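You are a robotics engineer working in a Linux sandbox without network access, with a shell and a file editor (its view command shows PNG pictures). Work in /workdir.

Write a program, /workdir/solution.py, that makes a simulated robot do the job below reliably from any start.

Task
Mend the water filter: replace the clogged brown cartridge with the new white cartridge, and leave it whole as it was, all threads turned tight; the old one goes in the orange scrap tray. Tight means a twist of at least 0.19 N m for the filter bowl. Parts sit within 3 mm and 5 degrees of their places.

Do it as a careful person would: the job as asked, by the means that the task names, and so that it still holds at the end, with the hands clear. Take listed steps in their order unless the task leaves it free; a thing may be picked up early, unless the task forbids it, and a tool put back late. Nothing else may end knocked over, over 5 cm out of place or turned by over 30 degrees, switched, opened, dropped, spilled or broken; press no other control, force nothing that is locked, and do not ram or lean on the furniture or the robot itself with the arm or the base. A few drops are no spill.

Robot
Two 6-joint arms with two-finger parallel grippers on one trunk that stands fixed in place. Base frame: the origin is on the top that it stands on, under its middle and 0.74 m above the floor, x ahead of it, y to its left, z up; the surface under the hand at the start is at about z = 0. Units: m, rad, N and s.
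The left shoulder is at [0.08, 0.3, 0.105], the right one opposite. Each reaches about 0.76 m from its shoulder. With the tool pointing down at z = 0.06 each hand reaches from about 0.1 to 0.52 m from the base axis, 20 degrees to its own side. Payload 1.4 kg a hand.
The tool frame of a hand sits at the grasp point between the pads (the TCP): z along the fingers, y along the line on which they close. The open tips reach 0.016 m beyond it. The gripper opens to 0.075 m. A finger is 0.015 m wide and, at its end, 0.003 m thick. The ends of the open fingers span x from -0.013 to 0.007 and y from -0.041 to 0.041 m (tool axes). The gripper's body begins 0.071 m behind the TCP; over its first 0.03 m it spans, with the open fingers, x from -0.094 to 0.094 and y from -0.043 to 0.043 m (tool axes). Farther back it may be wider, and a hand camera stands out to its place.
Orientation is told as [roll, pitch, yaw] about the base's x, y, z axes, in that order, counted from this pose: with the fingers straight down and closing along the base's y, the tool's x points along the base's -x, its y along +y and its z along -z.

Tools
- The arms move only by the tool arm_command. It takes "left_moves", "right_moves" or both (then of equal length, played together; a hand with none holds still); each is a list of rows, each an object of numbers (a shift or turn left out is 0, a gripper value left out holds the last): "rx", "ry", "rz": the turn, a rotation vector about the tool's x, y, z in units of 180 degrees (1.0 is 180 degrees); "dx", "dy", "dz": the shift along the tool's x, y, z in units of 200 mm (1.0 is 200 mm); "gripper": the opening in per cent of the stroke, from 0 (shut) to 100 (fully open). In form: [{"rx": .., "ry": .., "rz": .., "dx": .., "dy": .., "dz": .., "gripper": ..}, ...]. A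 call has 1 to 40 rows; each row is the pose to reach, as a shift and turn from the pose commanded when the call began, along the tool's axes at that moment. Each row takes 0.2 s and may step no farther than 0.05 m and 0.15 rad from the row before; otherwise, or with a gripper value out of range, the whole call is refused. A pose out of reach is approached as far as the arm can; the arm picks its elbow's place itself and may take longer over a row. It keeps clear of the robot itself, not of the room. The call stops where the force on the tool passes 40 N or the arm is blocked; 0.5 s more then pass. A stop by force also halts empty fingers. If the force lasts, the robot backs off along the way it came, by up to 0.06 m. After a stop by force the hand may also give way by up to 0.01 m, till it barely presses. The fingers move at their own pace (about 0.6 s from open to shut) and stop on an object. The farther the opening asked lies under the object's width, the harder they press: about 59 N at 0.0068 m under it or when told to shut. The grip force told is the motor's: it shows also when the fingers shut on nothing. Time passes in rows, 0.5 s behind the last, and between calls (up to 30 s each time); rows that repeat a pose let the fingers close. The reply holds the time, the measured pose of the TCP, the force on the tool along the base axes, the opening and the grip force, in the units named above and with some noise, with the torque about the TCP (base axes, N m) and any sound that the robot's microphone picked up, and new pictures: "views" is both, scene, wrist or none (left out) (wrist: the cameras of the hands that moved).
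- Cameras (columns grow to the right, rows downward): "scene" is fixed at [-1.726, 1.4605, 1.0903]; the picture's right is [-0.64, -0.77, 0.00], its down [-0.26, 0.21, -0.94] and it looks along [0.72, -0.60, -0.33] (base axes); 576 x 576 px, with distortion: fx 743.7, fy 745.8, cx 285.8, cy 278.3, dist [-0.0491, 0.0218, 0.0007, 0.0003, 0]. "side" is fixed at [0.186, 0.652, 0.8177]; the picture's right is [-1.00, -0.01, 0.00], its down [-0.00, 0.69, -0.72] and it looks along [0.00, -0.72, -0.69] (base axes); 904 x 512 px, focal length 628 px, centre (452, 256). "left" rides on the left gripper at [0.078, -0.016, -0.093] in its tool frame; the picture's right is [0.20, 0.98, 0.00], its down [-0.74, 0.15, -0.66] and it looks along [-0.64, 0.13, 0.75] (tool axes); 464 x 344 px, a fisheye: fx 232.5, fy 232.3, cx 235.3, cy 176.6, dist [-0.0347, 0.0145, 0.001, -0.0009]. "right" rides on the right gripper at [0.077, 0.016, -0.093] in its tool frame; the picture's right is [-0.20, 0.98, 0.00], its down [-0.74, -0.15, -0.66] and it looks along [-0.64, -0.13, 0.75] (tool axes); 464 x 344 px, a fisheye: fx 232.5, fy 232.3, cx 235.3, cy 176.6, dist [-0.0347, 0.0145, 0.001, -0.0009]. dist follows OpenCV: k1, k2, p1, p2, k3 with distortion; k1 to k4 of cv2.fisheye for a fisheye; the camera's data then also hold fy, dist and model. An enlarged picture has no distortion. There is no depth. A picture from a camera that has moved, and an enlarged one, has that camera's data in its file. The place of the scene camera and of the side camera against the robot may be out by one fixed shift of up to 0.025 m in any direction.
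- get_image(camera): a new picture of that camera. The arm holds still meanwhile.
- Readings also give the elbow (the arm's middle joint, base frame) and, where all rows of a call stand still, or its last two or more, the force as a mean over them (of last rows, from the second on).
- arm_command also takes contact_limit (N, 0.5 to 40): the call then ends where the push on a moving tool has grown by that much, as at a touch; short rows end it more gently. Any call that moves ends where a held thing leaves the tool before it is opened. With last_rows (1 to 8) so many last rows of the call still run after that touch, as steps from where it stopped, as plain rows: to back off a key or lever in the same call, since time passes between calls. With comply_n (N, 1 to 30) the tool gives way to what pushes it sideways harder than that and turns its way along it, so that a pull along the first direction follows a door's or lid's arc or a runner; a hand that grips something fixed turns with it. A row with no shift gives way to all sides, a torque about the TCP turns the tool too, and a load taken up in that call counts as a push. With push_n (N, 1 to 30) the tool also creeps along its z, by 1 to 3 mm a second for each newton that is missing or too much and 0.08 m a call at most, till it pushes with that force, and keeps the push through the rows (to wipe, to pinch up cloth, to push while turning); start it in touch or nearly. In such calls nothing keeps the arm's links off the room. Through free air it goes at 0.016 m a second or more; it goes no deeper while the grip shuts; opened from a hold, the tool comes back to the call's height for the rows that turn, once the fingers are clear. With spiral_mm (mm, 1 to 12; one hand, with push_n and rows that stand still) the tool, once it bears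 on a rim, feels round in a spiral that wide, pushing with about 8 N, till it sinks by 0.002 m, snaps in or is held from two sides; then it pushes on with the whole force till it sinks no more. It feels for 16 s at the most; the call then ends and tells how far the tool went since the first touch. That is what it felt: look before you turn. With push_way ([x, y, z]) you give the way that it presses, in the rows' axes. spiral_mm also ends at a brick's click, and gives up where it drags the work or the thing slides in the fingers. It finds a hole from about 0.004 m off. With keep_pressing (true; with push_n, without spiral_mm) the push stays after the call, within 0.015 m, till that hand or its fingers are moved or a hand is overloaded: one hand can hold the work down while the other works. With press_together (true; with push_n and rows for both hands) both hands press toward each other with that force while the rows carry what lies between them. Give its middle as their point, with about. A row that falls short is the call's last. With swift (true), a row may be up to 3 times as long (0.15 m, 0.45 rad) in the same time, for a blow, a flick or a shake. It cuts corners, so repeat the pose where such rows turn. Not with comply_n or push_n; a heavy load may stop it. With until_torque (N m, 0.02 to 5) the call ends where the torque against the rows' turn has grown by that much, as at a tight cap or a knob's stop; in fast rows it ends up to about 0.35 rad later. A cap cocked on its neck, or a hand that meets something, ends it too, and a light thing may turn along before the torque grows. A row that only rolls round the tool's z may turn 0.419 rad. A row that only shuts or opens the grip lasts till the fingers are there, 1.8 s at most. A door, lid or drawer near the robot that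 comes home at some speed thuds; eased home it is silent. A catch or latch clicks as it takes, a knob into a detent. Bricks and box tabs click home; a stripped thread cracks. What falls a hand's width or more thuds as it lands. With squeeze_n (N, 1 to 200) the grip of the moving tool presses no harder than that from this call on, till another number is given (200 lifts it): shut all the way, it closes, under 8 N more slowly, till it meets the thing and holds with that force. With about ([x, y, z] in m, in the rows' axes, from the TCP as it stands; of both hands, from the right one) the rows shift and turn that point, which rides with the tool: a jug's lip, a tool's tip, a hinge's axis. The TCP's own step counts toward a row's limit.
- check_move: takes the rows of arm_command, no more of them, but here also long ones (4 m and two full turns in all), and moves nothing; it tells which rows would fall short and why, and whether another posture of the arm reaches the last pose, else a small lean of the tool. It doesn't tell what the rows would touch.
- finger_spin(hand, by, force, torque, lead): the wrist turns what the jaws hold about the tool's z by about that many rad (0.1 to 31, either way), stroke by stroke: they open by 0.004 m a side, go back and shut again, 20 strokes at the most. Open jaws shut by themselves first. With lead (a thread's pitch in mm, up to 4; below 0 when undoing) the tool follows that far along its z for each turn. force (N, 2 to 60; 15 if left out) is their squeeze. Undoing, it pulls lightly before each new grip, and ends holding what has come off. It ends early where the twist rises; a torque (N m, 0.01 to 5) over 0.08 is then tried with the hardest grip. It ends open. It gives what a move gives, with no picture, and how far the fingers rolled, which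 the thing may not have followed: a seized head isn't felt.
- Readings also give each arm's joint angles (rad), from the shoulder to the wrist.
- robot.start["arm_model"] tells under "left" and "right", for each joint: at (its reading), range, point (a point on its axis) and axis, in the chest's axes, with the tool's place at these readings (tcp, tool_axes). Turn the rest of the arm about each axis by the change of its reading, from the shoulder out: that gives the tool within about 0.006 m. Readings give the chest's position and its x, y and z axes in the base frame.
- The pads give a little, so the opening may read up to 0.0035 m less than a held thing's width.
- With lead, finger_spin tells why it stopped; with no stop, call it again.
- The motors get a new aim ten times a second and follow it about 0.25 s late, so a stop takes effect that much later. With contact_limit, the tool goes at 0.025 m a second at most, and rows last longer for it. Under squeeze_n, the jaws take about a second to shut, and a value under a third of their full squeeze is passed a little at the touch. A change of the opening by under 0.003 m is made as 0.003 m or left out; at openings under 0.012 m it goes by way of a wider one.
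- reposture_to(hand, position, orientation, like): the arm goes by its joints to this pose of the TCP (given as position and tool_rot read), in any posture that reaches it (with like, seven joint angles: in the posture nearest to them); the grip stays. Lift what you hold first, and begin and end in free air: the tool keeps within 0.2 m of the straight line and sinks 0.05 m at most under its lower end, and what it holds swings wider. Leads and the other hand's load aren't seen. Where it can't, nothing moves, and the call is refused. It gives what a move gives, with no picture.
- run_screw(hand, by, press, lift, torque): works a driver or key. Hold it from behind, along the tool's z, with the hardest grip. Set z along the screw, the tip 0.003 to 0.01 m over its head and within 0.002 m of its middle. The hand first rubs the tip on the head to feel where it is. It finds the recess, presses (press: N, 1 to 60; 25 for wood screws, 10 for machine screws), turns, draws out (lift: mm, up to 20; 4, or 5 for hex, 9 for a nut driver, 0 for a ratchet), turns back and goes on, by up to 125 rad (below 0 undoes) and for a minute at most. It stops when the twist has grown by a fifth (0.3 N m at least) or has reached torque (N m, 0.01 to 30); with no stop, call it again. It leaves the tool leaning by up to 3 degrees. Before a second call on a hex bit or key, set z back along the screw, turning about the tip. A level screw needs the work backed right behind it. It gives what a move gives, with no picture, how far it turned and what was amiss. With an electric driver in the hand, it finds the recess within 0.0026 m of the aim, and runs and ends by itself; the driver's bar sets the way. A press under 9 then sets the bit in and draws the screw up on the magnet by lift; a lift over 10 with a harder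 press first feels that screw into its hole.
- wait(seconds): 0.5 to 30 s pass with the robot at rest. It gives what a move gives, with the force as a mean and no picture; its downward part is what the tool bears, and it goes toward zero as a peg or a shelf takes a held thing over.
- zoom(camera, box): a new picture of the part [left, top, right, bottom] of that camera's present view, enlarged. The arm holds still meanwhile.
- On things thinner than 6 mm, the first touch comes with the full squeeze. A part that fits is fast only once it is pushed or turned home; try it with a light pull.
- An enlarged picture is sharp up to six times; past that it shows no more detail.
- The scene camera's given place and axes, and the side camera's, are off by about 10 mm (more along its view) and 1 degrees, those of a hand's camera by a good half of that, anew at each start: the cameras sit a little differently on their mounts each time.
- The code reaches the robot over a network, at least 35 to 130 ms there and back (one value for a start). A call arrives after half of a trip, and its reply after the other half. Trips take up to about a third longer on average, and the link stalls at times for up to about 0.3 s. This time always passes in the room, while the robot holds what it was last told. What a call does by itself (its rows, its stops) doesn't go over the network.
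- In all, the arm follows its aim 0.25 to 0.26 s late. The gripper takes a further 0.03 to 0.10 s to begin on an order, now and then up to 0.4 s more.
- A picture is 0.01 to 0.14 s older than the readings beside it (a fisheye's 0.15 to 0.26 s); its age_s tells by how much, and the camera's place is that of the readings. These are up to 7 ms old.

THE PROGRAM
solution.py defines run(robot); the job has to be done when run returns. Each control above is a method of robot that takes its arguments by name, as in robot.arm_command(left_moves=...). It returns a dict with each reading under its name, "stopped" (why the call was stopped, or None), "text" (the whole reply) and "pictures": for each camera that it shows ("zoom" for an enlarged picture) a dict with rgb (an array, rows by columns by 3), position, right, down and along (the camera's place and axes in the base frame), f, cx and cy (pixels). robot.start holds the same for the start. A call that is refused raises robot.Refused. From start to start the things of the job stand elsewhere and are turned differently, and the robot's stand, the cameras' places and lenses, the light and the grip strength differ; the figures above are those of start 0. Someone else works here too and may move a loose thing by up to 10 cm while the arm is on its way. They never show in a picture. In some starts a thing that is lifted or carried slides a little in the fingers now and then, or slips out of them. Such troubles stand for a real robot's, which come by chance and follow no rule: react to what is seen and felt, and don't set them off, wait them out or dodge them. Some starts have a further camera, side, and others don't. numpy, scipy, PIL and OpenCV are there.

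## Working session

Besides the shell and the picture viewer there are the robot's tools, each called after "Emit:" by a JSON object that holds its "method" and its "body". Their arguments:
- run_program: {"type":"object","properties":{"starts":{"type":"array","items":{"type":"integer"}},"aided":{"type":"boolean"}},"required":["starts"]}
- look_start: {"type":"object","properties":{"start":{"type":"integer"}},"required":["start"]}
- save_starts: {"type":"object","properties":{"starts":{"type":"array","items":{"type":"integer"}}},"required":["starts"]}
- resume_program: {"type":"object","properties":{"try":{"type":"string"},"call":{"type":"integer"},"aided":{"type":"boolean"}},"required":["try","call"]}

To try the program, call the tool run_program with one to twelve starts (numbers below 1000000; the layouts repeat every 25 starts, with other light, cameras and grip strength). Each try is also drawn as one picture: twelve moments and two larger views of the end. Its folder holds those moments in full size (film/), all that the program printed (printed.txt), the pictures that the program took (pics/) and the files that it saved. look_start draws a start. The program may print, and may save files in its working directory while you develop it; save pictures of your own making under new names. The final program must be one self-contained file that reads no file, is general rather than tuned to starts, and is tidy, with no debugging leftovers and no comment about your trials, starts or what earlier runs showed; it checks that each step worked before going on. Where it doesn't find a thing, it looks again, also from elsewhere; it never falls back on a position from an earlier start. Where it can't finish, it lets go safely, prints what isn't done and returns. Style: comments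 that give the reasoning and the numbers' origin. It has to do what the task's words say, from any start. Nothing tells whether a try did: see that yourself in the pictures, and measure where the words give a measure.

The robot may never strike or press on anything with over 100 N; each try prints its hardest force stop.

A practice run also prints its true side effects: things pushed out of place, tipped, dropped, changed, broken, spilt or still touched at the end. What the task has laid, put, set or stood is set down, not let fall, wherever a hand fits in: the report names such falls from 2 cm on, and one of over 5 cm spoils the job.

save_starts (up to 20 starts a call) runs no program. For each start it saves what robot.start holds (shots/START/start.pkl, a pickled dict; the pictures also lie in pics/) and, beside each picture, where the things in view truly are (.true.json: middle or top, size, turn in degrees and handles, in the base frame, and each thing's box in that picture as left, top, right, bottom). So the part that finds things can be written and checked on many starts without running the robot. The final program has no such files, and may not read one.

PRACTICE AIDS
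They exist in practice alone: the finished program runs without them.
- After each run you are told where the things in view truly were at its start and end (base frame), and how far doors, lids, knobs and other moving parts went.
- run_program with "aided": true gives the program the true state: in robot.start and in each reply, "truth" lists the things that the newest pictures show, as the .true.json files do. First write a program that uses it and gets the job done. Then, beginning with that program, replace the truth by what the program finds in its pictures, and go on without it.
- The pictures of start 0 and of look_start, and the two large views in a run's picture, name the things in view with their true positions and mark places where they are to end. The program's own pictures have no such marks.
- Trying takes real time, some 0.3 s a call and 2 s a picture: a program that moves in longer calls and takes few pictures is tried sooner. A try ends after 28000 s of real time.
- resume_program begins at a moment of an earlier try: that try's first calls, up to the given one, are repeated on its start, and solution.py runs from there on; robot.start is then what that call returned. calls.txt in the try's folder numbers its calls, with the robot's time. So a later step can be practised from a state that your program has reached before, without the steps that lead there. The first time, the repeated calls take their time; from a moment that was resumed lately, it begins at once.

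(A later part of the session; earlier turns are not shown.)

```bash
cd /workdir && cat src/p5.py src/p6.py
```

```text
# ------------------------------------------------------------------ search

CELL = 0.007
GRID = np.array([[[x, y, 0] for y in np.arange(-0.9, 0.9, CELL)] for x in np.arange(-0.35, 0.85, CELL)])  # the table


def ramp(x, no, yes):
    return np.clip(2 * (x - no) / (yes - no) - 1, -1, 1)


def tints(view):
    """Brightness, blueness and redness. Shade and grain move bare wood along the first two only."""
    red, green, blue = np.log(cv2.GaussianBlur(view.rgb, (0, 0), 1).astype(np.float32) + 10).transpose(2, 0, 1)
    return green, blue - red, red + blue / 2 - 1.5 * green


def learn_table(arm, views):
    """Each camera has its own cast, so colours count from that of the table between the arms' feet."""
    patch = GRID[(abs(GRID[..., 0] - 0.13) < 0.1) & (abs(GRID[..., 1]) < 0.25)]
    samples = []
    for view in views:
        column, row = np.rint(view.project(patch[view.shows(patch)])).astype(int).T
        samples.append(np.stack(tints(view), -1)[row, column])
    arm.table_tint = np.median(np.vstack(samples), 0)


def colours(view):
    """How well each pixel fits each colour, from -1 to 1. The limits lie midway between measured values."""
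    light, blueness, redness = tints(view)
    blueness, redness = blueness - view.arm.table_tint[1], redness - view.arm.table_tint[2]
    neutral = np.minimum(ramp(blueness, 0.15, 0.35), ramp(blueness, 0.85, 0.65))
    pale = np.minimum(neutral, ramp(light, 4.5, 5.0))
    ink = cv2.blur(cv2.morphologyEx(light, cv2.MORPH_BLACKHAT, np.ones((13, 13))).clip(0, 0.5), (17, 17))
    return {"wood": np.minimum.reduce([ramp(blueness, 0.35, 0.15), ramp(redness, 0.14, 0.06), ramp(light, 3.8, 4.3)]),
            "grey": neutral, "white": pale, "blue": ramp(blueness, 0.5, 0.9), "green": ramp(redness, -0.15, -0.35),
            "orange": ramp(redness, 0.04, 0.14),
            "print": np.minimum(ramp(ink, 0.02, 0.07), cv2.blur(cv2.dilate(pale, np.ones((9, 9))), (9, 9)))}


def scan(view, pattern, turns):
    """How well a pattern of (colour, points, weight) fits the view at each turn and each cell of the table."""
    fits, layers = colours(view), {}
    score = np.zeros((len(turns),) + GRID.shape[:2], np.float32)
    for colour, points, weight in pattern:
        for z in np.unique(points[:, 2]):
            if z not in layers:
                layers[z] = view.project(GRID + z * UP).astype(np.float32), view.shows(GRID.reshape(-1, 3) + z * UP)
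            layer = cv2.remap(fits[colour], layers[z][0], None, cv2.INTER_LINEAR) * layers[z][1].reshape(GRID.shape[:2])
            for k, turn in enumerate(turns):
                for shift in np.rint(points[points[:, 2] == z] @ yawed(turn).T / CELL).astype(int):
                    score[k] += np.roll(layer, -shift[:2], (0, 1)) * (weight / len(points))
    return score


def bare_table(views):
    """Places on the table as (x, y, how far bare wood reaches round them). The nearer views count for more."""
    wood = [scan(view, [("wood", np.zeros((1, 3)), 1)], np.zeros(1))[0] for view in views]
    weights = [view.shows(GRID.reshape(-1, 3)).reshape(GRID.shape[:2]) / norm(GRID - view.eye, axis=-1)**4
               for view in views]
    bare = cv2.blur(np.sum(np.multiply(wood, weights), 0) / (np.sum(weights, 0) + 1e-6), (3, 3)) > 0.3
    widths = CELL * cv2.distanceTransform(bare.astype(np.uint8), cv2.DIST_L2, 5)
    return (GRID + widths[..., None] * UP)[::4, ::4].reshape(-1, 3)


def peaks(score, turns, count):
    score = score.copy()
    for _ in range(count):
        k, i, j = np.unravel_index(score.argmax(), score.shape)
        yield float(score[k, i, j]), (GRID[i, j], yawed(turns[k]))
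        score[:, max(i - 4, 0):i + 5, max(j - 4, 0):j + 5] = -1


def levelled(view, pose):
    """Where a thing stands, given that it is upright: its seeming lean is the camera's own."""
    level = rot(swing(pose[1][:, 2], UP))
    return (view.eye + level @ (pose[0] - view.eye)) * [1, 1, 0], level @ pose[1]


def search(view, thing, cells=True):
    """The best sight of a thing on these cells of the table, if there is any, with a weight."""
    score = np.where(cells, scan(view, thing.pattern(), thing.turns), -1)
    found, shape = [], thing.shape()
    for colour_fit, pose in peaks(score, thing.turns, 2):
        if colour_fit < 0.35:
            break
        # The colours fix the thing's place in the picture. A camera that leans or sits
        # otherwise than it is read moves it along the line of sight.
        ray = pose[0] + thing.pivot - view.eye
        slide = ray / min(ray[2], -0.2 * norm(ray))
        spread = np.hstack([0.04 * np.vstack([np.outer(slide, np.cross(LEVEL, ray)[:, 2]), LEVEL]),
                            0.007 * np.r_[slide, 0, 0, 0][:, None],
                            likely([2.2 * thing.step, 2.2 * thing.step, 0.002], [0.005, 0.005, 0.06])])
        sight = view.fit(shape, pose, spread, thing.pivot, thing.step)
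        if sight.match > thing.least_match:
            found.append((colour_fit * sight.match**2 * sight.length / norm(ray), sight))
    return sorted(found, key=lambda pair: -pair[0])[:1]


def place_in(views, thing, cells=True):
    """The place on which most of the views agree, or None. Single views are up to 0.04 out."""
    found = [(weight, levelled(view, sight.pose)) for view in views for weight, sight in search(view, thing, cells)]
    if not found:
        return None
    weights, places = np.array([w for w, _ in found]), np.array([pose[0] for _, pose in found])
    yaws = np.array([bearing(pose[1][:, 0]) for _, pose in found])
    near = cdist(places, places) < 0.07
    weights = weights * near[np.argmax(near @ weights)]
    fold = 1 if thing.turns[-1] > np.pi else 2  # most things look the same after half a turn
    return weights @ places / weights.sum(), yawed(np.angle(weights @ np.exp(1j * fold * yaws)) / fold)


# ---------------------------------------------------------------- planning

# A hold: how high over the underside of what is lifted the fingers pinch it, and how far they tilt.
Hold = namedtuple("Hold", "height tilt")
PINCH = np.array([0.0015, 0, 0.01])  # the point between the pads that goes on a part's axis, 0.007 from the tips
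AMPLE, ENOUGH = 0.035, 0.01  # clearances
# The soft wrist bears a hard pull or push only if that goes through its pitch axis,
# which lies 0.24 behind the tips and 0.044 aside.
STRAIGHT = 10 * DEG
PRESS = Hold(0.008, STRAIGHT)  # the hold on the mesh, with the tips just off the cartridge under it
FROM_BELOW = Hold(0.021, STRAIGHT)  # the hold on the brown cartridge, counted from its spigot's tip
UPSIDE_DOWN = (BROWN.height + SPIGOT) * UP, np.diag([1.0, -1.0, -1.0])
HANDS = "the two hands"  # where the brown cartridge and its mesh go to be parted


def grasp(hold, yaw):
    """The tool's pose from the middle of the underside of what it holds."""
    R = leaning(yaw, hold.tilt)
    return hold.height * UP - R @ PINCH, R


def holds(parts):
    """Ways to take these parts, the best first. A tilt lets the camera see under them."""
    if parts[0] is BOWL:  # as low as it goes with the cap and the knob 0.011 from the palm
        ways = (0.075, 30), (0.07, 37), (0.065, 45), (0.058, 52), (0.047, 60)
        return [Hold(height, tilt * DEG) for height, tilt in ways]
    if parts[-1] is LOWER_MESH:
        height, tilts = Pile(parts).level(LOWER_MESH) + PRESS.height, (10, 25, 36)
    elif len(parts) > 1:  # the pads bear on the wider mesh over the lowest cartridge
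        height, tilts = Pile(parts).level(RESIN if RESIN in parts else parts[0]) + 0.016, (30, 15, 42, 0)
    else:
        height, tilts = 0.012, (25, 10, 0, 36, -15)
    return [Hold(height, tilt * DEG) for tilt in tilts]


def stand_off(parts, hold):
    """How far the hand draws back until its tips are 0.025 over the parts or beside them."""
    return min(0.06 / max(np.sin(hold.tilt), 0.01), (Pile(parts).top - hold.height + 0.039) / np.cos(hold.tilt))


def lift_of(parts, pile):
    """How far parts rise to come clear of a pile: the bowl has to pass the strainer's spigot at 0.155."""
    return 0.14 if parts[0] is BOWL and isinstance(pile, Pile) and BASE in pile.parts else 0.045


def openings(arm, target, bottom, hold, back, lift):
    """The yaws round a place, 9 degrees apart, and how clear the hand is at each as it comes, lifts and goes."""
    turns = np.arange(-126, 127, 9) * DEG
    p, R = grasp(hold, arm.azimuth(bottom) + turns)
    p = bottom + np.stack([p, backed((p, R), back / 2)[0], backed((p, R), back)[0], p + lift / 2 * UP, p + lift * UP])
    R = np.broadcast_to(R, p.shape + (3,))
    clear = np.minimum(arm.clearance(p, R, target, FULL_OPENING).min(0), AMPLE) - 0.002 * abs(turns)
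    for failed in arm.failed:  # what went wrong is tried again only if nothing else is left
        unlike = norm((arm.joints((p, R)) - failed) * LEVER, axis=-1).min(0)
        clear -= (0.002 + 0.9 * np.maximum(clear - 1.3 * ENOUGH, 0)) * np.exp(-(unlike / 0.07)**2)
    return arm.azimuth(bottom) + turns, clear


def access(arm, target, bottom, parts, hold):
    """The clearance and the yaw with which an arm can best take or leave parts whose underside is at bottom."""
    yaws, clear = openings(arm, target, bottom, hold, stand_off(parts, hold), lift_of(parts, target))
    return clear.max(), yaws[clear.argmax()]


def seat_on(target, parts):
    """Where the underside of parts comes to lie on a pile or in the tray."""
    height = target.floor if isinstance(target, Tray) else Pile(target.parts + parts).level(parts[0])
    return target.pose[0] + height * UP


def ratchet(arms, pile):
    """The arm, hold and yaws for the widest clear strokes on the knob, in whole flats of 45 degrees."""
    choices = []
    for arm, tilt in itertools.product(arms, (36, 42, 30, 48, 55)):
        hold = Hold(BOWL_CAP + 0.012, tilt * DEG)
        yaws, clear = openings(arm, pile, pile.pose[0] + (BOWL_SEAT + 0.003) * UP, hold, 0.06, 0.015)
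        for flats in (1, 2, 3):
            for first in range(len(yaws) - 5 * flats):
                least = clear[first:first + 5 * flats + 1].min()
                choices.append((least + 0.012 * flats * (least > 2 * ENOUGH), arm, hold, yaws[first], flats * 45 * DEG))
    score, *choice = max(choices, key=lambda c: c[0])
    if score < 0:
        raise Trouble("neither hand can turn the knob")
    return choice


def meeting(arm):
    """The place and the yaw at which an arm best holds its load level for the other to pull at it.

    The elbows swing out backward for this, so near the wall the hands have to meet further ahead.
    """
    xs, ys, zs, turns = np.arange(0.12, 0.3, 0.02), (0, -0.05, 0.05), (0.3, 0.35, 0.4), (0, -20, 20)
    grid = np.array(list(itertools.product(xs, ys, zs, turns)))
    yaws = bearing(arm.other.foot - arm.foot) + grid[:, 3] * DEG
    clear = AMPLE
    for hand, yaw in ((arm, yaws), (arm.other, yaws + np.pi)):
        for back in (0.02, 0.06, 0.1):
            pose = grid[:, :3] - back * heading(yaw), leaning(yaw, 90 * DEG + STRAIGHT)
            clear = np.minimum(clear, hand.clearance(*pose, HANDS, FULL_OPENING))
    k = np.argmax(clear - 0.02 * norm(grid[:, :3] - [0.16, 0, 0.35], axis=1) - 1e-4 * abs(grid[:, 3]))
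    if clear[k] < 0:
        raise Trouble("there is no room for the hands to meet")
    return grid[k, :3], yaws[k]
```

```bash
cd /workdir && cat src/p7.py
```

```text
# ----------------------------------------------------------------- the job

class Moved(Trouble):
    """A thing isn't where the plan had it, so the plan is made anew."""


SQUEEZE = 30  # N, for carrying and for the knob, round which the fingers then slip before 1.1 N m
# Over the thread's last 30 degrees the twist rises to about 0.33 N m, then the bowl meets its seat.
# 0.19 N m is asked, and the arm's friction adds up to 0.15 to the reading.
TIGHT = 0.42

MAX_STEPS = 80  # the job takes 17 to 21 if all goes well
MAX_FAILURES, MAX_REPLANS = 5, 8  # in a row

# Where each hand looks from: (turn of the arm toward the middle, roll of the hand, reach).
FIRST_LOOKS = [(0, 100), (55, 100), (55, -100), (0, -100), (-55, -100), (-55, 100)]
FURTHER_LOOKS = [(-28, 70, 0.32), (28, 70, 0.32), (80, 40), (80, -100), (28, -70, 0.32), (-28, -70, 0.32), (-70, 0)]


class Job:
    """Keeps track of where every part is, and picks each step from that. So a failed step can be taken up again."""

    def __init__(self, robot):
        self.robot, self.room = robot, fixtures()
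        self.arms = [Arm(robot, side, self.room) for side in ("left", "right")]
        self.arms[0].other, self.arms[1].other = self.arms[::-1]
        self.filter, self.tray, self.leaflet = Pile(CLOGGED), Tray(), Leaflet()
        self.piles = [self.filter, Pile([WHITE])]  # all that stands; a held pile is with its arm
        self.filter.loose, self.screwed = 0.0, True
        self.places = None  # where the table is bare
        self.room_to_press = 1.8 * ENOUGH  # with less, the white cartridge is moved into the open first
        self.astray, self.vanished = set(), []  # things that have to be looked for, and parts that weren't found
        self.replans = self.failures = 0  # how often the present step has been planned anew, and has failed
        self.drift = np.zeros(3)  # how far the readings stray from the true arc in a stroke on the knob

    # ------------------------------------------------------------ seeing

    def place(self, thing, pose):
        thing.pose = pose
        self.room[thing] = thing.body()
        self.astray.discard(thing)
        if thing is self.filter:
            self.room["wall"] = wall_behind(pose, self.leaflet.pose)

    def forget(self, pile):
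        self.piles.remove(pile)
        self.astray.discard(pile)
        del self.room[pile]

    def mislay(self, pile, over):
        """Notes that a pile has fallen from about that point."""
        self.piles.append(pile)
        self.place(pile, (over * [1, 1, 0], LEVEL))
        self.astray.add(pile)

    def pile_of(self, part):
        return next((pile for pile in self.piles if part in pile.parts), None)

    def look(self, arm, at=None):
        picture = self.robot.get_image(camera=arm.side)["pictures"][arm.side]
        if arm.camera is arm.given_camera:
            measure_mount(arm, picture)
        view = View(arm, picture)
        arm.pose = view.tool
        view.screens = [(pile.shape(), pile.pose) for pile in self.piles if at and pile not in {at} | self.astray]
        return view

    def survey(self):
        """Lifts both hands over everything, measures the cameras' mounts and finds the things."""
        for arm in self.arms:
            measure_mount(arm, self.robot.start["pictures"][arm.side])
        if play({arm: rise(arm) for arm in self.arms}):
            raise Trouble("a hand was stopped as it rose")
        self.room["unseen"] = unseen(self.arms[0].foot)
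        views, missing = [], [self.leaflet, self.tray, *self.piles]
        for looks in (FIRST_LOOKS, FURTHER_LOOKS):
            for arm in self.arms:
                views += self.tour(arm, looks)
                learn_table(arm, [view for view in views if view.arm is arm])
            for thing in missing:
                thing.pose = place_in(views, thing)
            missing = [thing for thing in missing if not thing.pose]
            if not missing:
                break
        if missing or any(arm.camera is arm.given_camera for arm in self.arms):
            raise Trouble(f"the {missing[0].name} wasn't found" if missing else "a camera doesn't show its fingers")
        del self.room["unseen"]
        self.places = bare_table(views)
        for thing in (self.leaflet, self.tray, *self.piles):
            self.place(thing, thing.pose)

    def tour(self, arm, looks):
        for look in looks:
            try:
                arm.travel(arm.look_pose(*look))
            except Blocked:
                continue
            yield self.look(arm)
        self.rest(arm)

    def seek(self, thing):
        """Looks from high up, with each hand that is free to roll, for a thing that has been moved or has fallen."""
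        cells = norm(GRID - thing.pose[0], axis=-1) < 0.4
        for known in (self.tray, *self.piles):
            if known not in self.astray:
                cells &= known.body()(GRID + 0.01 * UP) > 0.018
        for looks, arm in itertools.product((FIRST_LOOKS, FURTHER_LOOKS), self.arms):
            if arm.held and arm.held.parts != [LOWER_MESH]:
                continue
            if not arm.other.held:
                self.rest(arm.other)
            views = list(self.tour(arm, looks))
            if thing.parts == UPPER_PARTS and place_in(views, Pile(UPPER_PARTS[:2]), cells):  # the fall parted them
                self.mislay(Pile(thing.parts[2:]), thing.pose[0])
                del thing.parts[2:]
            pose = place_in(views, thing, cells)
            if pose:
                return self.place(thing, pose)
        if thing.parts != [BROWN]:
            raise Trouble(f"the {thing.name} is nowhere to be seen")
        # Its colour hides it in the tray. Wherever it is, the filter can be mended without it.
        self.forget(thing)
        self.vanished += thing.parts

    def find(self, arm, thing, leeway=0.025):
        """The first close look at a thing: its pose as this arm's readings have it here.

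        The plan holds if the thing is within the leeway. That grows with each new plan,
        since the two arms may disagree for good, by up to 0.05.
        """
        view = self.look(arm, thing)
        if arm.held:
            self.measure_load(view)
        sight = first_sight(view, thing)
        if sight.match < thing.least_match:
            found = search(view, thing, norm(GRID - thing.pose[0], axis=-1) < 0.16)
            if not found and thing is self.filter:  # it is bolted down, so it takes another view
                raise Trouble("the filter can't be made out")
            if not found:
                self.astray.add(thing)
                raise Moved(f"the {thing.name} isn't in sight")
            sight = found[0][1]
        planned = thing.pose[0]
        self.place(thing, levelled(view, sight.pose))
        if norm(thing.pose[0] - planned) > leeway + 0.01 * self.replans:
            raise Moved(f"the {thing.name} stands {norm(thing.pose[0] - planned):.3f} m from where it was seen")
        return sight.pose

    def follow(self, view, thing, seen):
        """A thing's pose after a short move, in which the readings drift by a few mm."""
        for scale in (1, 3):
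            sight = view.fit(thing.shape(), seen, scale * likely(0.003, 0.012), thing.pivot)
            if sight.match > thing.least_match - 0.07:
                return sight.pose
        raise Moved(f"the {thing.name} was lost from sight")

    def measure_load(self, view, needed=True):
        """Updates how the load sits in the hand, as it may slide. The pads keep it in the middle and square."""
        held = view.arm.held
        pinch = (PINCH - held.pose[0]) @ held.pose[1]

        def fit(parts, slid, spread, swivel):
            up = held.level(parts[0]) - slid
            return view.fit(Pile(parts).shape(), compose(view.tool, raised(held.pose, up)),
                            likely([spread, 0.0007, spread], [0.015, swivel, 0.015], view.tool[1]), pinch - up * UP)

        near, wider = fit(held.parts, 0, 0.0015, 0.02), fit(held.parts, 0, 0.006, 0.12)
        guesses = [(wider if wider.match > near.match + 0.06 else near, held.parts, 0)]
        if guesses[0][0].match < 0.6:  # a true fit mostly gives more, a false one under 0.45
            for slid in np.arange(0.012, held.top - pinch[2], 0.011):
                guesses.append((fit(held.parts, slid, 0.006, 0.2), held.parts, slid))
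                if held.parts == UPPER_PARTS and slid > 0.02:  # the pads have left the mesh, so the resin may be gone
                    guesses.append((fit(UPPER_PARTS[2:], slid, 0.006, 0.2), UPPER_PARTS[2:], slid))
        sight, parts, _ = max(guesses, key=lambda guess: guess[0].match - 0.1 * (guess[2] > 0))
        if sight.match < 0.48:
            if needed:
                raise Trouble(f"the {held.name} can't be made out in the hand")
            return
        fallen = held.parts[:-len(parts)]
        held.parts, held.pose = list(parts), compose(inverse(view.tool), sight.pose)
        view.screens.append((held.screen(), sight.pose))
        if fallen:
            self.mislay(Pile(fallen), sight.pose[0])
            raise Moved(f"the {fallen[0].name} has slipped out")

    # ---------------------------------------------------------- deciding

    def next_parts(self):
        """What to take next, or None when all is in place."""
        old, new, mesh = self.pile_of(BROWN), self.pile_of(WHITE), self.pile_of(LOWER_MESH)
        first = next((part for part in (BOWL, RESIN) if old and part in old.parts), None)
        if not first and mesh is not new:
            room = max(self.prospect(arm, [LOWER_MESH], PRESS) for arm in self.pressers())
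            first = WHITE if room < self.room_to_press else None  # to where the mesh can be pressed on
        first = first or (BROWN if old else LOWER_MESH if mesh is not new else self.wanted())
        return first and self.pile_of(first).parts[self.pile_of(first).parts.index(first):]

    def wanted(self):
        return next((part for part in MENDED if part not in self.filter.parts), None)

    def pressers(self):
        """The arms that had best press the mesh on: they get at it, and the other can scrap what hangs on it."""
        pile = self.pile_of(LOWER_MESH)
        parts = [part for part in pile.parts if part in (BROWN, LOWER_MESH)]
        able = [arm for arm in self.arms
                if BROWN not in parts or self.prospect(arm.other, [BROWN], FROM_BELOW) > ENOUGH]
        near = [arm for arm in able if access(arm, pile, pile.foot_of(parts[0]), parts, holds(parts)[0])[0] > ENOUGH]
        return near or able or self.arms

    def destination(self, parts):
        """Where parts belong just now; None means anywhere on the table."""
        if BROWN in parts:
            return self.tray if len(parts) == 1 else HANDS if len(parts) == 2 else None
        if parts == [LOWER_MESH]:
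            return self.pile_of(WHITE)
        due = parts[0] is self.wanted() and parts != [WHITE] and BROWN not in self.filter.parts
        return self.filter if due else None

    def prospect(self, arm, parts, hold):
        """The clearance with which an arm with this hold can bring parts to where they belong."""
        target = self.destination(parts)
        if hold.tilt != STRAIGHT and (target is HANDS or parts == [LOWER_MESH]):
            return -1.0
        if target is HANDS:
            return min(self.prospect(arm.other, [BROWN], FROM_BELOW), self.prospect(arm, [LOWER_MESH], PRESS))
        return access(arm, target, seat_on(target, parts), parts, hold)[0] if target else AMPLE

    def free_place(self, arm, parts, hold):
        """A place on the table for parts, out of the way, from which they can go on. Returns it with a yaw."""
        places = self.places * [1, 1, 0]
        bodies = [body for key, body in self.room.items() if key != "table"] + [hand.base for hand in self.arms]
        space = np.min([self.places[:, 2]] + [body(places + 0.005 * UP) for body in bodies], 0)
        # The hands come at each thing from their arms' side.
        lanes = [rod(hand.foot, thing.pose[0], 0)(places) for hand in self.arms for thing in (self.tray, *self.piles)]
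        merit = 2 * space.clip(0, 0.08) + np.min(lanes, 0).clip(0, 0.15) - 0.1 * norm(places - [0.25, 0, 0], axis=1)
        merit += space.clip(0.08, 0.12)
        usable = (space > Pile(parts).reach + 0.022) & (norm(places - arm.foot, axis=1) < 0.6)
        if parts == [WHITE]:  # it stays there to have the mesh pressed on
            onward = [(hand, WHITE.height, [LOWER_MESH], PRESS) for hand in self.pressers()]
        else:
            onward = [(hand, 0, parts, way) for hand in self.arms for way in holds(parts)
                      if self.destination(parts) and self.prospect(hand, parts, way) > ENOUGH]
        best, choice = ENOUGH / 2, None
        for place in places[usable][np.argsort(-merit[usable])]:
            clear, yaw = access(arm, "place", place, parts, hold)
            if onward and clear > best:
                clear = min(clear, max(access(hand, "place", place + z * UP, *how)[0] for hand, z, *how in onward))
            if clear > best:
                best, choice = clear, (place, yaw)
            if best > AMPLE - 0.005:
                break
        if not choice:
            raise Trouble(f"there is no free place for the {parts[0].name}")
        return choice

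    def step(self):
        """Does the next thing. Returns True once the filter is whole and tight."""
        loaded = sorted((arm for arm in self.arms if arm.held), key=lambda arm: BROWN not in arm.held.parts)
        if loaded:
            return self.deliver(loaded[0])
        parts = self.next_parts()
        if not parts:
            self.tighten()
            return True
        return self.unscrew() if self.screwed else self.fetch(parts)

    def fetch(self, parts):
        """Takes parts with an arm that can also deliver them, or else with one that can bring them nearer."""
        pile, choices = self.pile_of(parts[0]), []
        for arm in self.arms:
            for rank, hold in enumerate(holds(parts)):
                clear, yaw = access(arm, pile, pile.foot_of(parts[0]), parts, hold)
                if clear > -ENOUGH / 2:
                    both = min(clear, self.prospect(arm, parts, hold))
                    choices.append(((both > ENOUGH, (both if both > ENOUGH else clear) - 0.002 * rank), arm, hold, yaw))
        if not choices:
            raise Trouble(f"neither hand gets at the {parts[0].name}")
        self.take(pile, parts, *max(choices, key=lambda choice: choice[0])[1:])

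    def deliver(self, arm):
        parts, hold = arm.held.parts, arm.hold
        target = self.destination(parts)
        regrip = (self.failures > 1 or arm.slide() > 0.015) and target is not self.tray
        if not target or regrip or self.prospect(arm, parts, hold) < ENOUGH / 2:
            return self.set_aside(arm)
        if target is HANDS:
            return self.pull_apart(arm)
        yaw = access(arm, target, seat_on(target, parts), parts, hold)[1]
        return self.scrap(arm, yaw) if target is self.tray else self.stack(arm, target, yaw)
```

```bash
cd /workdir && sed -n 1,250p src/p8.py
```

```text
    # ---------------------------------------------------------- handling

    def rest(self, arm):
        if len(arm.line(arm.rest, 0.005)) > 1:
            arm.travel(arm.rest)

    def steer(self, arm, thing, seen, goal, tolerance):
        """Moves the hand until a picture shows it at goal(seen). Returns the thing's pose as last seen."""
        def miss():
            point, (p, R) = arm.held.pose[0] if arm.held else PINCH, goal(seen)
            off = (p - arm.pose[0] + (R - arm.pose[1]) @ point) @ seen[1]
            return np.hypot(norm(off * [1, 1, 0.3 if arm.held else 1]), 0.02 * norm(rotvec(R @ arm.pose[1].T)))

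        for attempt in range(8):
            if miss() < tolerance:
                break
            # Where the play in the joints makes the hand overshoot, whole steps would hunt round the goal.
            arm.glide(goal(seen) if attempt < 3 else between(arm.pose, goal(seen), 3)[1])
            seen = self.sight(arm, thing, seen)
        if miss() > tolerance + (0.0015 if arm.held and BOWL not in arm.held.parts else 0.003):
            raise Trouble(f"the {arm.side} hand stays {miss():.4f} m off its place at the {thing.name}")
        return seen

    def sight(self, arm, thing, seen):
        view = self.look(arm, thing)
        if arm.held:
            self.measure_load(view)
        return self.follow(view, thing, seen)

    def close_in(self, arm, pile, seen, slot, back):
        """From that far back, brings the open fingers round a pile until it is at slot in tool axes."""
        R = arm.aim[1]
        for left in [back] + [stage for stage in (0.05, 0.02, 0) if stage < back - 0.02]:
            seen = self.steer(arm, pile, seen, lambda at: backed(mated(slot, at, R), left), 0.0015 + 0.05 * left)
            arm.way_out = backed(arm.aim, back - left)
        return seen

    def approach(self, arm, pile, level, hold, yaw, back):
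        """Sets the open hand for a hold on the parts from that level up. Returns the pile's pose as seen."""
        self.rest(arm.other)
        arm.grip(FULL_OPENING)
        goal = shifted(grasp(hold, yaw), pile.pose[0] + level * UP)
        arm.travel(backed(goal, back))
        seen = self.find(arm, pile, np.clip(arm.clearance(*goal, pile, FULL_OPENING), ENOUGH, 0.025))
        return self.close_in(arm, pile, seen, raised(inverse(grasp(hold, 0)), -level), back)

    def clasp(self, arm, width, squeeze):
        """The pads give by up to 0.0035, and the knob is 0.003 wider across its corners."""
        arm.grip(0, squeeze)
        if not -0.005 < arm.gap - width < 0.004:
            raise Trouble(f"the {arm.side} fingers shut to {arm.gap:.4f} m where {width:.4f} m was due")

    def withdraw(self, arm, opening=FULL_OPENING):
        """Takes the strain off the wrist, so that it doesn't spring, then opens and draws back."""
        arm.play([arm.pose])
        arm.grip(opening)
        arm.held = None
        arm.back_out()

    def take(self, pile, parts, arm, hold, yaw):
        """Grips parts, lifts them clear of their pile, and sees what has come up."""
        level, back, lift = pile.level(parts[0]), stand_off(parts, hold), lift_of(parts, pile)
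        seen = self.approach(arm, pile, level, hold, yaw, back)
        self.clasp(arm, 2 * Pile(parts).reach, SQUEEZE)
        seen = self.sight(arm, pile, seen)
        start, whole = arm.pose, compose(inverse(arm.pose), seen)
        heights = np.linspace(0, lift, int(lift / 0.028) + 1)[1:]  # the bowl has only 0.003 to spare round the stack
        arm.nudge(shifted(start, heights[0] * seen[1][:, 2]), 0.004)
        risen = arm.pose[0][2] - start[0][2]
        slipped = arm.misses(Pile(parts))
        load = parts if slipped else None
        if not slipped and risen > 0.7 * heights[0]:
            load = self.parting(self.look(arm, pile), pile, parts, seen, whole)
        if not load:
            self.lower(arm, risen)
            self.screwed = pile is self.filter and parts[0] is BOWL
            raise Trouble(f"the {parts[0].name} didn't come up")
        lifted = pile.level(load[0])
        arm.held, arm.way_out = Pile(load, raised(whole, lifted)), shifted(start, lift * seen[1][:, 2])
        arm.hold, arm.stance = Hold(hold.height + level - lifted, hold.tilt), yawed(-yaw) @ seen[1]
        del pile.parts[-len(load):]
        if pile.parts:
            self.place(pile, pile.pose)
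        else:
            self.forget(pile)
        if slipped:
            raise Trouble(f"the {parts[0].name} slipped out")
        for height in heights[:-1]:
            seen = self.centre(arm, pile, seen, lifted + height, start[1], 0.002)
        if len(heights) > 1:
            arm.glide(shifted(arm.pose, heights[0] * seen[1][:, 2]))
        arm.way_out = None

    def parting(self, view, pile, parts, seen, whole):
        """What came up and sits well in the hand: the parts meant, a mesh without its cartridge, or None.

        A cartridge's edges are faint in the shade of its mesh, so one that has stayed behind has to show clearly.
        """
        def fit(some, pose, spread):
            return view.fit(Pile(some).shape(), pose, spread, Pile(some).pivot) if some else Sight(pose, 0, 0)

        screens, choices = view.screens, [(evidence(fit(pile.parts, seen, likely(0.002, 0.015))), None)]
        for load, doubt in [(parts, 0)] + [([LOWER_MESH], 0.045)] * (parts[1:] == [LOWER_MESH]):
            view.screens = screens
            came = fit(load, compose(view.tool, raised(whole, pile.level(load[0]))), likely(0.002, 0.015))
            view.screens = screens + [(Pile(load).screen(), came.pose)]
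            stayed = fit(pile.parts[:-len(load)], seen, likely(0.005, 0.08))
            choices.append((evidence(came, stayed) - doubt, load if came.match > 0.55 else None))
        return max(choices, key=lambda choice: choice[0])[1]

    def centre(self, arm, pile, seen, height, R, tolerance):
        """Brings the load's underside onto a pile's axis at that height."""
        return self.steer(arm, pile, seen, lambda at: mated(arm.held.pose, raised(at, height), R), tolerance)

    def hover(self, arm, place, yaw):
        """Carries the load until its underside is at place."""
        self.rest(arm.other)
        arm.travel(mated(arm.underside(), (place, yawed(yaw) @ arm.stance), leaning(yaw, arm.hold.tilt)))

    def lower(self, arm, depth):
        """Goes down until the load stands, and returns how far that was.

        Then the reading no longer follows, or the force rises. In free air the lag changes by under 0.005.
        """
        heights, forces, lag = [arm.pose[0][2]], [arm.force[2]], arm.pose[0] - arm.aim[0]
        while heights[0] - heights[-1] < depth and norm(arm.pose[0] - arm.aim[0] - lag) < 0.007:
            stopped = arm.play([shifted(arm.aim, -0.0025 * UP)])
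            heights.append(arm.pose[0][2])
            forces.append(arm.force[2])
            if stopped:
                raise Trouble(f"the {arm.side} hand was stopped on its way down: {stopped}")
            if len(heights) > 3 and (heights[-4] - heights[-1] < 0.0025 or forces[-1] > np.median(forces[:-1]) + 7):
                break
        return heights[0] - heights[-1]

    def set_aside(self, arm):
        """Stands the load on the table. That works by feel, so also with a load that has slid out of sight."""
        pile = arm.held
        place, yaw = self.free_place(arm, pile.parts, arm.hold)
        self.hover(arm, place + 0.045 * UP, yaw)
        self.measure_load(self.look(arm), needed=False)
        above = mated(arm.underside(), (place + 0.045 * UP, yawed(yaw) @ arm.stance), arm.aim[1])
        arm.glide(shifted(above, -0.01 * UP))
        depth = self.lower(arm, 0.06)
        self.measure_load(self.look(arm), needed=False)
        foot = compose(arm.pose, arm.underside())[0]
        # The readings are up to 0.025 out, or more if place after place seems too high.
        if depth >= 0.06 or foot[2] > 0.025 + 0.01 * self.failures:
            self.places = self.places[norm((self.places - place)[:, :2], axis=1) > 0.07]
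            arm.glide(above)
            raise Trouble(f"the place meant for the {pile.name} isn't bare table")
        self.piles.append(pile)
        self.room_to_press *= 0.5 if pile.parts == [WHITE] else 1  # it won't get much better than this
        self.place(pile, (foot * [1, 1, 0], LEVEL))
        arm.way_out = backed(arm.pose, stand_off(pile.parts, arm.hold))
        self.withdraw(arm)
        self.find(arm, pile)

    def scrap(self, arm, yaw):
        self.hover(arm, self.tray.pose[0] + 0.055 * UP, yaw)
        seen, arm.way_out = self.find(arm, self.tray), arm.aim
        for height in (0.055, self.tray.floor + 0.022):  # one that has fallen over has its spigot on the underside
            arm.glide(mated(arm.underside(), raised(seen, height), arm.aim[1]))
            seen = self.sight(arm, self.tray, seen)
        if not 0.005 < self.lower(arm, 0.035) < 0.035:
            raise Trouble("the tray's floor isn't where it was seen")
        arm.way_out = backed(arm.pose, 0.06)
        self.withdraw(arm, 0.066)  # the tray is only 0.11 wide

    def stack(self, arm, target, yaw):
        """Puts the load on a pile: centres it over the spigot by sight, lowers it and sees that it is home."""
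        parts = arm.held.parts
        level, lift = Pile(target.parts + parts).level(parts[0]), lift_of(parts, target)
        # A hand that tilts far has its camera near the bowl's rim, and sees the stack only from further back.
        back = np.interp(arm.hold.tilt, [30 * DEG, 45 * DEG], [0, 0.07]) * heading(yaw) * (BOWL in parts)
        self.hover(arm, target.pose[0] + (level + lift) * UP - back, yaw)
        R, seen = arm.aim[1], self.find(arm, target)
        seen, arm.way_out = self.centre(arm, target, seen, level + lift, R, 0.003), arm.aim
        # A step down can overshoot by a fifth of its length, so the last before the spigot is short.
        for height in np.linspace(lift, 0.021, int(lift / 0.027) + 1)[1:]:
            seen = self.centre(arm, target, seen, level + height, R, 0.002)
        seen = self.centre(arm, target, seen, level + 0.012, R, 0.001)
        if parts == [LOWER_MESH]:
            self.press(arm, seen, level, R)
        else:
            self.seat(arm, target, seen, level, R)
        target.parts += parts
        self.place(target, target.pose)
        arm.way_out = backed(arm.pose, stand_off(parts, arm.hold))
        self.withdraw(arm)
        if target is self.filter and parts != [BOWL]:
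            self.inspect(arm, Pile(parts))
        self.find(arm, target)

    def inspect(self, arm, load):
        """Sees that parts still sit square on the filter once let go. Cocked ones are gripped again as they stand."""
        view = self.look(arm, self.filter)
        place = raised(first_sight(view, self.filter).pose, self.filter.level(load.parts[0]))
        sight = view.fit_widely(load.shape(), place, likely(0.005, 0.1), load.pivot)
        there = sight.match > load.least_match
        if there and norm(swing(place[1][:, 2], sight.pose[1][:, 2])) < 5 * DEG:
            return
        del self.filter.parts[-len(load.parts):]
        self.place(self.filter, self.filter.pose)
        self.mislay(load, place[0])
        if there:
            seen = self.close_in(arm, load, sight.pose, inverse(grasp(arm.hold, 0)), stand_off(load.parts, arm.hold))
            self.clasp(arm, 2 * load.reach, SQUEEZE)
            load.pose = compose(inverse(arm.pose), self.sight(arm, load, seen))
            self.forget(load)
            arm.held, arm.way_out = load, shifted(arm.pose, lift_of(load.parts, self.filter) * UP)
        raise Trouble(f"the {load.name} didn't stay square on the filter")

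    def seat(self, arm, target, seen, level, R):
        """Goes down until a picture shows the load home. From on top of the spigot it is lifted and centred anew."""
        for allowance in np.linspace(0.002, SPIGOT / 2, 4):  # the height is measured to about 0.001
            for _ in range(3):
                arm.nudge(mated(arm.held.pose, raised(seen, level - 0.0015), R), 0.002)
                seen = self.sight(arm, target, seen)
                offset = compose(inverse(raised(seen, level)), compose(arm.pose, arm.held.pose))[0]
                if not 0.001 < offset[2] < SPIGOT / 2:  # it is home, or stands on the spigot
                    break
            if offset[2] < allowance and norm(offset[:2]) < 0.003:
                return
            arm.glide(shifted(arm.pose, (0.012 - offset[2]) * seen[1][:, 2]))
            seen = self.centre(arm, target, self.sight(arm, target, seen), level + 0.012, R, 0.0006)
        raise Trouble(f"the {arm.held.parts[0].name} doesn't go home on the {target.name}")

    def press(self, arm, seen, level, R):
        """Presses the mesh on. It hides its cartridge from here, so the check is that the two come up together.

        A push fit takes up to 25 N. The reading may be 5 N out, and a step adds up to 5 N.
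        """
        arm.nudge(mated(arm.held.pose, raised(seen, level - 0.0015), R), 0.002)
        arm.grip(0, 200)
        axis = seen[1][:, 2]
        for _ in range(25):
            # Near the mast the robot's guard drops so short a step without a word, so it is asked about a longer one.
            if not arm.reaches([shifted(arm.aim, -0.004 * axis)]):
                arm.failed.append(arm.joints(arm.pose))
                break
            if arm.play([shifted(arm.aim, -0.0015 * axis)]) or arm.force @ axis > 30:
                break
        else:
            if arm.force @ axis < 12:  # no more than friction gives in free air
                raise Trouble("the mesh meets nothing to press on")
        arm.play([arm.pose])

    def pull_apart(self, arm):
```

```bash
cd /workdir && sed -n 250,470p src/p8.py
```

```text
    def pull_apart(self, arm):
        """The other hand takes the brown cartridge from below, and the two pull it off the mesh."""
        other, (middle, yaw) = arm.other, meeting(arm)
        self.rest(other)
        lying = middle + 0.015 * heading(yaw), leaning(yaw, -90 * DEG)  # with its underside toward the other arm
        arm.travel(mated(arm.held.pose, lying, leaning(yaw, 90 * DEG + STRAIGHT)))
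        self.measure_load(self.look(arm))
        pair = Pile(arm.held.parts, compose(arm.pose, arm.held.pose))
        slot = compose(inverse(grasp(FROM_BELOW, 0)), UPSIDE_DOWN)
        other.grip(FULL_OPENING)
        other.travel(backed(mated(slot, pair.pose, leaning(yaw + np.pi, 90 * DEG + STRAIGHT)), 0.075))
        other.way_out = other.aim
        seen = self.close_in(other, pair, self.offered(arm, pair), slot, 0.075)
        self.clasp(other, 2 * BROWN.radius, 200)
        slot = compose(inverse(other.pose), self.sight(other, pair, seen))
        ways = {arm: arm.pose[1] @ arm.held.pose[1][:, 2], other: -other.pose[1] @ slot[1][:, 2]}
        gripped, pulled = other.pose[0], 0.0
        for _ in range(3):  # after a pull that was cut short, the cartridge may be too loose to be let go
            if arm.misses(pair) or arm.slide() > 0.004:  # the tips reach only 0.009 onto the mesh
                self.regrip(arm, pair, shifted(pair.pose, other.pose[0] - gripped))
                pulled = 0.0
            arm.grip(0, 200)
            pulled += pull(ways)
            parted = pulled > 2 * SPIGOT and not arm.misses(pair)
            if parted:
                break
        if not parted or other.misses(pair):
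            raise Trouble("the brown cartridge didn't come away in the other hand")
        other.held, other.hold, other.stance, other.way_out = Pile([BROWN], slot), FROM_BELOW, LEVEL, None
        arm.shed(BROWN)
        for hand in ways:
            hand.grip(0, SQUEEZE)
        play({hand: hand.line(shifted(hand.aim, 0.03 * way)) for hand, way in ways.items()})
        for hand in ways:
            self.measure_load(self.look(hand))

    def regrip(self, arm, pair, seen):
        """Takes the mesh anew, while the other hand holds the cartridge."""
        arm.grip(FULL_OPENING)
        arm.held = None
        seen = self.close_in(arm, pair, self.sight(arm, pair, seen), inverse(grasp(arm.hold, 0)), 0)
        self.clasp(arm, 2 * pair.reach, 200)
        arm.held, arm.way_out = Pile(pair.parts, compose(inverse(arm.pose), self.sight(arm, pair, seen))), None

    def offered(self, arm, pair):
        """The pose of cartridge and mesh as the other hand sees them. Only that one sees if the cartridge has gone."""
        view, mesh = self.look(arm.other), Pile([LOWER_MESH], raised(pair.pose, BROWN.height))
        both, bare = (view.fit_widely(it.shape(), it.pose, likely(0.012, 0.06), it.pivot) for it in (pair, mesh))
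        if both.match > 0.56:  # a true fit gives over 0.65, one on a bare mesh up to 0.45
            return both.pose
        if bare.match < 0.6:
            raise Trouble("the brown cartridge can't be made out from the other hand")
        arm.shed(BROWN)
        self.mislay(Pile([BROWN]), pair.pose[0])
        raise Moved("the brown cartridge has fallen off the mesh")

    # --------------------------------------------------------- the thread

    def strokes(self, way):
        """Works the knob like a ratchet, counter-clockwise (way 1) or clockwise (-1).

        Each time that the knob is freshly gripped, yields the arm, the filter as seen and the angle to turn by.
        """
        arm, hold, yaw, angle = ratchet(self.arms, self.filter)
        seen = self.approach(arm, self.filter, self.filter.level(BOWL), hold, yaw + angle * (way < 0), 0.06)
        R, self.drift = arm.aim[1], np.zeros(3)
        while True:
            self.clasp(arm, KNOB, SQUEEZE)
            start, loose = arm.aim, self.filter.loose
            yield arm, seen, way * angle
            arm.play([arm.pose])
            arm.grip(KNOB + 0.02)
            axis = seen[1][:, 2]
            start = shifted(start, (self.filter.loose - loose) * axis)
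            back = arc(arm.aim, seen, rotvec(start[1] @ arm.aim[1].T) @ axis, 0.12)
            # The way back is 0.004 higher, or the open tips would drag the cap along.
            arm.play([shifted(pose, 0.004 * axis) for pose in bent(back, start[0] - back[-1][0])] + [start])
            arm.way_out = backed(start, 0.06)
            slot = raised(inverse(grasp(hold, 0)), -self.filter.level(BOWL))
            seen = self.sight(arm, self.filter, seen)
            seen = self.steer(arm, self.filter, seen, lambda at: mated(slot, at, R), 0.003)

    def turn(self, arm, seen, angle, step, **options):
        """One stroke, along the thread. Returns whether it was stopped, and how far it went.

        Where the knob pulls the hand off its arc, the next stroke allows for that: a strained thread binds.
        """
        R, strain, axis = arm.pose[1], arm.pose[0] - arm.aim[0], seen[1][:, 2]
        poses = bent(arc(arm.aim, seen, angle, step), PITCH * angle / (2 * np.pi) * axis + self.drift)
        stopped = arm.play(poses[1:], **options)
        if not stopped:
            self.drift = (self.drift + 0.7 * (arm.pose[0] - arm.aim[0] - strain)).clip(-0.008, 0.008)
        turned = rotvec(arm.pose[1] @ R.T) @ axis
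        self.filter.loose = np.clip(self.filter.loose + PITCH * turned / (2 * np.pi), 0, THREAD)
        arm.way_out = backed(arm.pose, 0.06)
        return stopped, abs(turned)

    def lifts(self, arm, seen):
        """A light pull: a bowl in its thread rises by under 0.003, a free one by nearly all of it."""
        arm.play([arm.pose])
        start, axis = arm.pose, seen[1][:, 2]
        arm.play(arm.line(shifted(start, 0.007 * axis), 0.004))
        rise = (arm.pose[0] - start[0]) @ axis
        arm.nudge(shifted(start, -0.0015 * axis), 0.004)  # right back down, so that it doesn't drop when let go
        return rise > 0.0035

    def unscrew(self):
        total, free = 0.0, 0
        for arm, seen, angle in self.strokes(1):
            total += self.turn(arm, seen, angle, 0.12)[1]
            free = free + 1 if self.filter.loose > 0.85 * THREAD and self.lifts(arm, seen) else 0
            if free == 2:
                break
            if total > 12 * np.pi:
                raise Trouble("the bowl doesn't come off its thread")
        self.screwed = False
        self.withdraw(arm)

    def twist(self, arm, seen):
        """Winds up the wrist in small steps. Returns the greatest twist that the bowl stands still against."""
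        greatest = 0.0
        for _ in range(10):
            arm.play(arc(arm.aim, seen, -2 * DEG, 1)[-1:] * 3)
            greatest = max(greatest, (arm.torque + np.cross(arm.pose[0] - seen[0], arm.force)) @ seen[1][:, 2])
            if greatest > TIGHT:
                break
        return greatest

    def tighten(self):
        self.screwed, total = True, 0.0
        for arm, seen, angle in self.strokes(-1):
            arm.play([shifted(arm.aim, -0.002 * seen[1][:, 2])])  # a light push starts the thread
            stopped, turned = self.turn(arm, seen, angle, 0.06, until_torque=0.3)
            total += turned
            if stopped and turned < 20 * DEG and self.twist(arm, seen) > TIGHT:
                break
            if total > 12 * np.pi:
                raise Trouble("the bowl doesn't come tight")
        self.withdraw(arm)
        if self.filter.loose > THREAD / 2:
            self.unscrew()
            raise Trouble("the bowl binds before the end of its thread")

    # ----------------------------------------------------------- mishaps

    def recover(self):
        """After a failed step: takes the hands out of their work, and notes what they have lost."""
        for arm in sorted(self.arms, key=lambda arm: bool(arm.held)):
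            if arm.held and arm.misses(arm.held):
                self.lose(arm)
            elif arm.way_out and arm.held:
                arm.back_out()
            elif arm.way_out:
                self.withdraw(arm)

    def lose(self, arm):
        """The load has slipped out. It is astray, unless a picture shows it on the pile that it was just over."""
        lost, arm.held, foot = arm.held, None, compose(arm.pose, arm.held.pose)[0]
        under = [pile for pile in self.piles if norm((foot - seat_on(pile, lost.parts)) * [1, 1, 0.15]) < 0.04]
        self.mislay(lost, foot)
        arm.way_out = backed(arm.pose, 0.06 if under or arm.way_out else 0)
        self.withdraw(arm)
        for pile in under[:1]:
            view, both = self.look(arm, pile), Pile(pile.parts + lost.parts, pile.pose)
            if evidence(first_sight(view, both)) > evidence(first_sight(view, pile)):
                self.forget(lost)
                pile.parts += lost.parts
                self.place(pile, pile.pose)

    def work(self):
        """Goes from step to step. A thing that has moved calls for a new plan; a failure also for a new way."""
        for _ in range(MAX_STEPS):
            try:
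                self.recover()
                while self.astray:
                    self.seek(min(self.astray, key=lambda thing: thing.name))
                if self.step():
                    return
                self.failures = self.replans = 0
            except Moved as trouble:
                self.replans += 1
                if self.replans > MAX_REPLANS:
                    raise
                print(f"Planning anew: {trouble}.")
            except (Trouble, self.robot.Refused) as trouble:
                self.failures += 1
                if self.failures > MAX_FAILURES:
                    raise
                print(f"Trying again: {trouble}.")
                for arm in self.arms:
                    arm.failed.append(arm.joints(arm.pose))
        raise Trouble("the job takes too many steps")

    def clear_hands(self):
        """Sets down whatever is still held, and takes the hands away."""
        for arm in self.arms * 3:
            try:
                self.recover()
                if arm.held:
                    self.set_aside(arm)
                self.rest(arm)
            except (Trouble, self.robot.Refused) as trouble:
                print(f"The {arm.side} hand isn't clear yet: {trouble}.")

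    def undone(self):
        at_hand = [part for pile in self.piles + [arm.held for arm in self.arms if arm.held] for part in pile.parts]
        missing = [part.name for part in MENDED if part not in self.filter.parts]
        state = f"the filter lacks the {', '.join(missing)}" if missing else "the bowl isn't tight"
        return state + "; the brown cartridge isn't in the tray" * (BROWN in at_hand)


def run(robot):
    job = Job(robot)
    try:
        job.survey()
        job.work()
        brown = "slipped out and wasn't seen again, so it may not be in" if job.vanished else "is in"
        print(f"The filter is whole and tight. The brown cartridge {brown} the tray.")
    except (Trouble, robot.Refused) as trouble:
        print(f"Not done, since {trouble}: {job.undone()}.")
    job.clear_hands()
```

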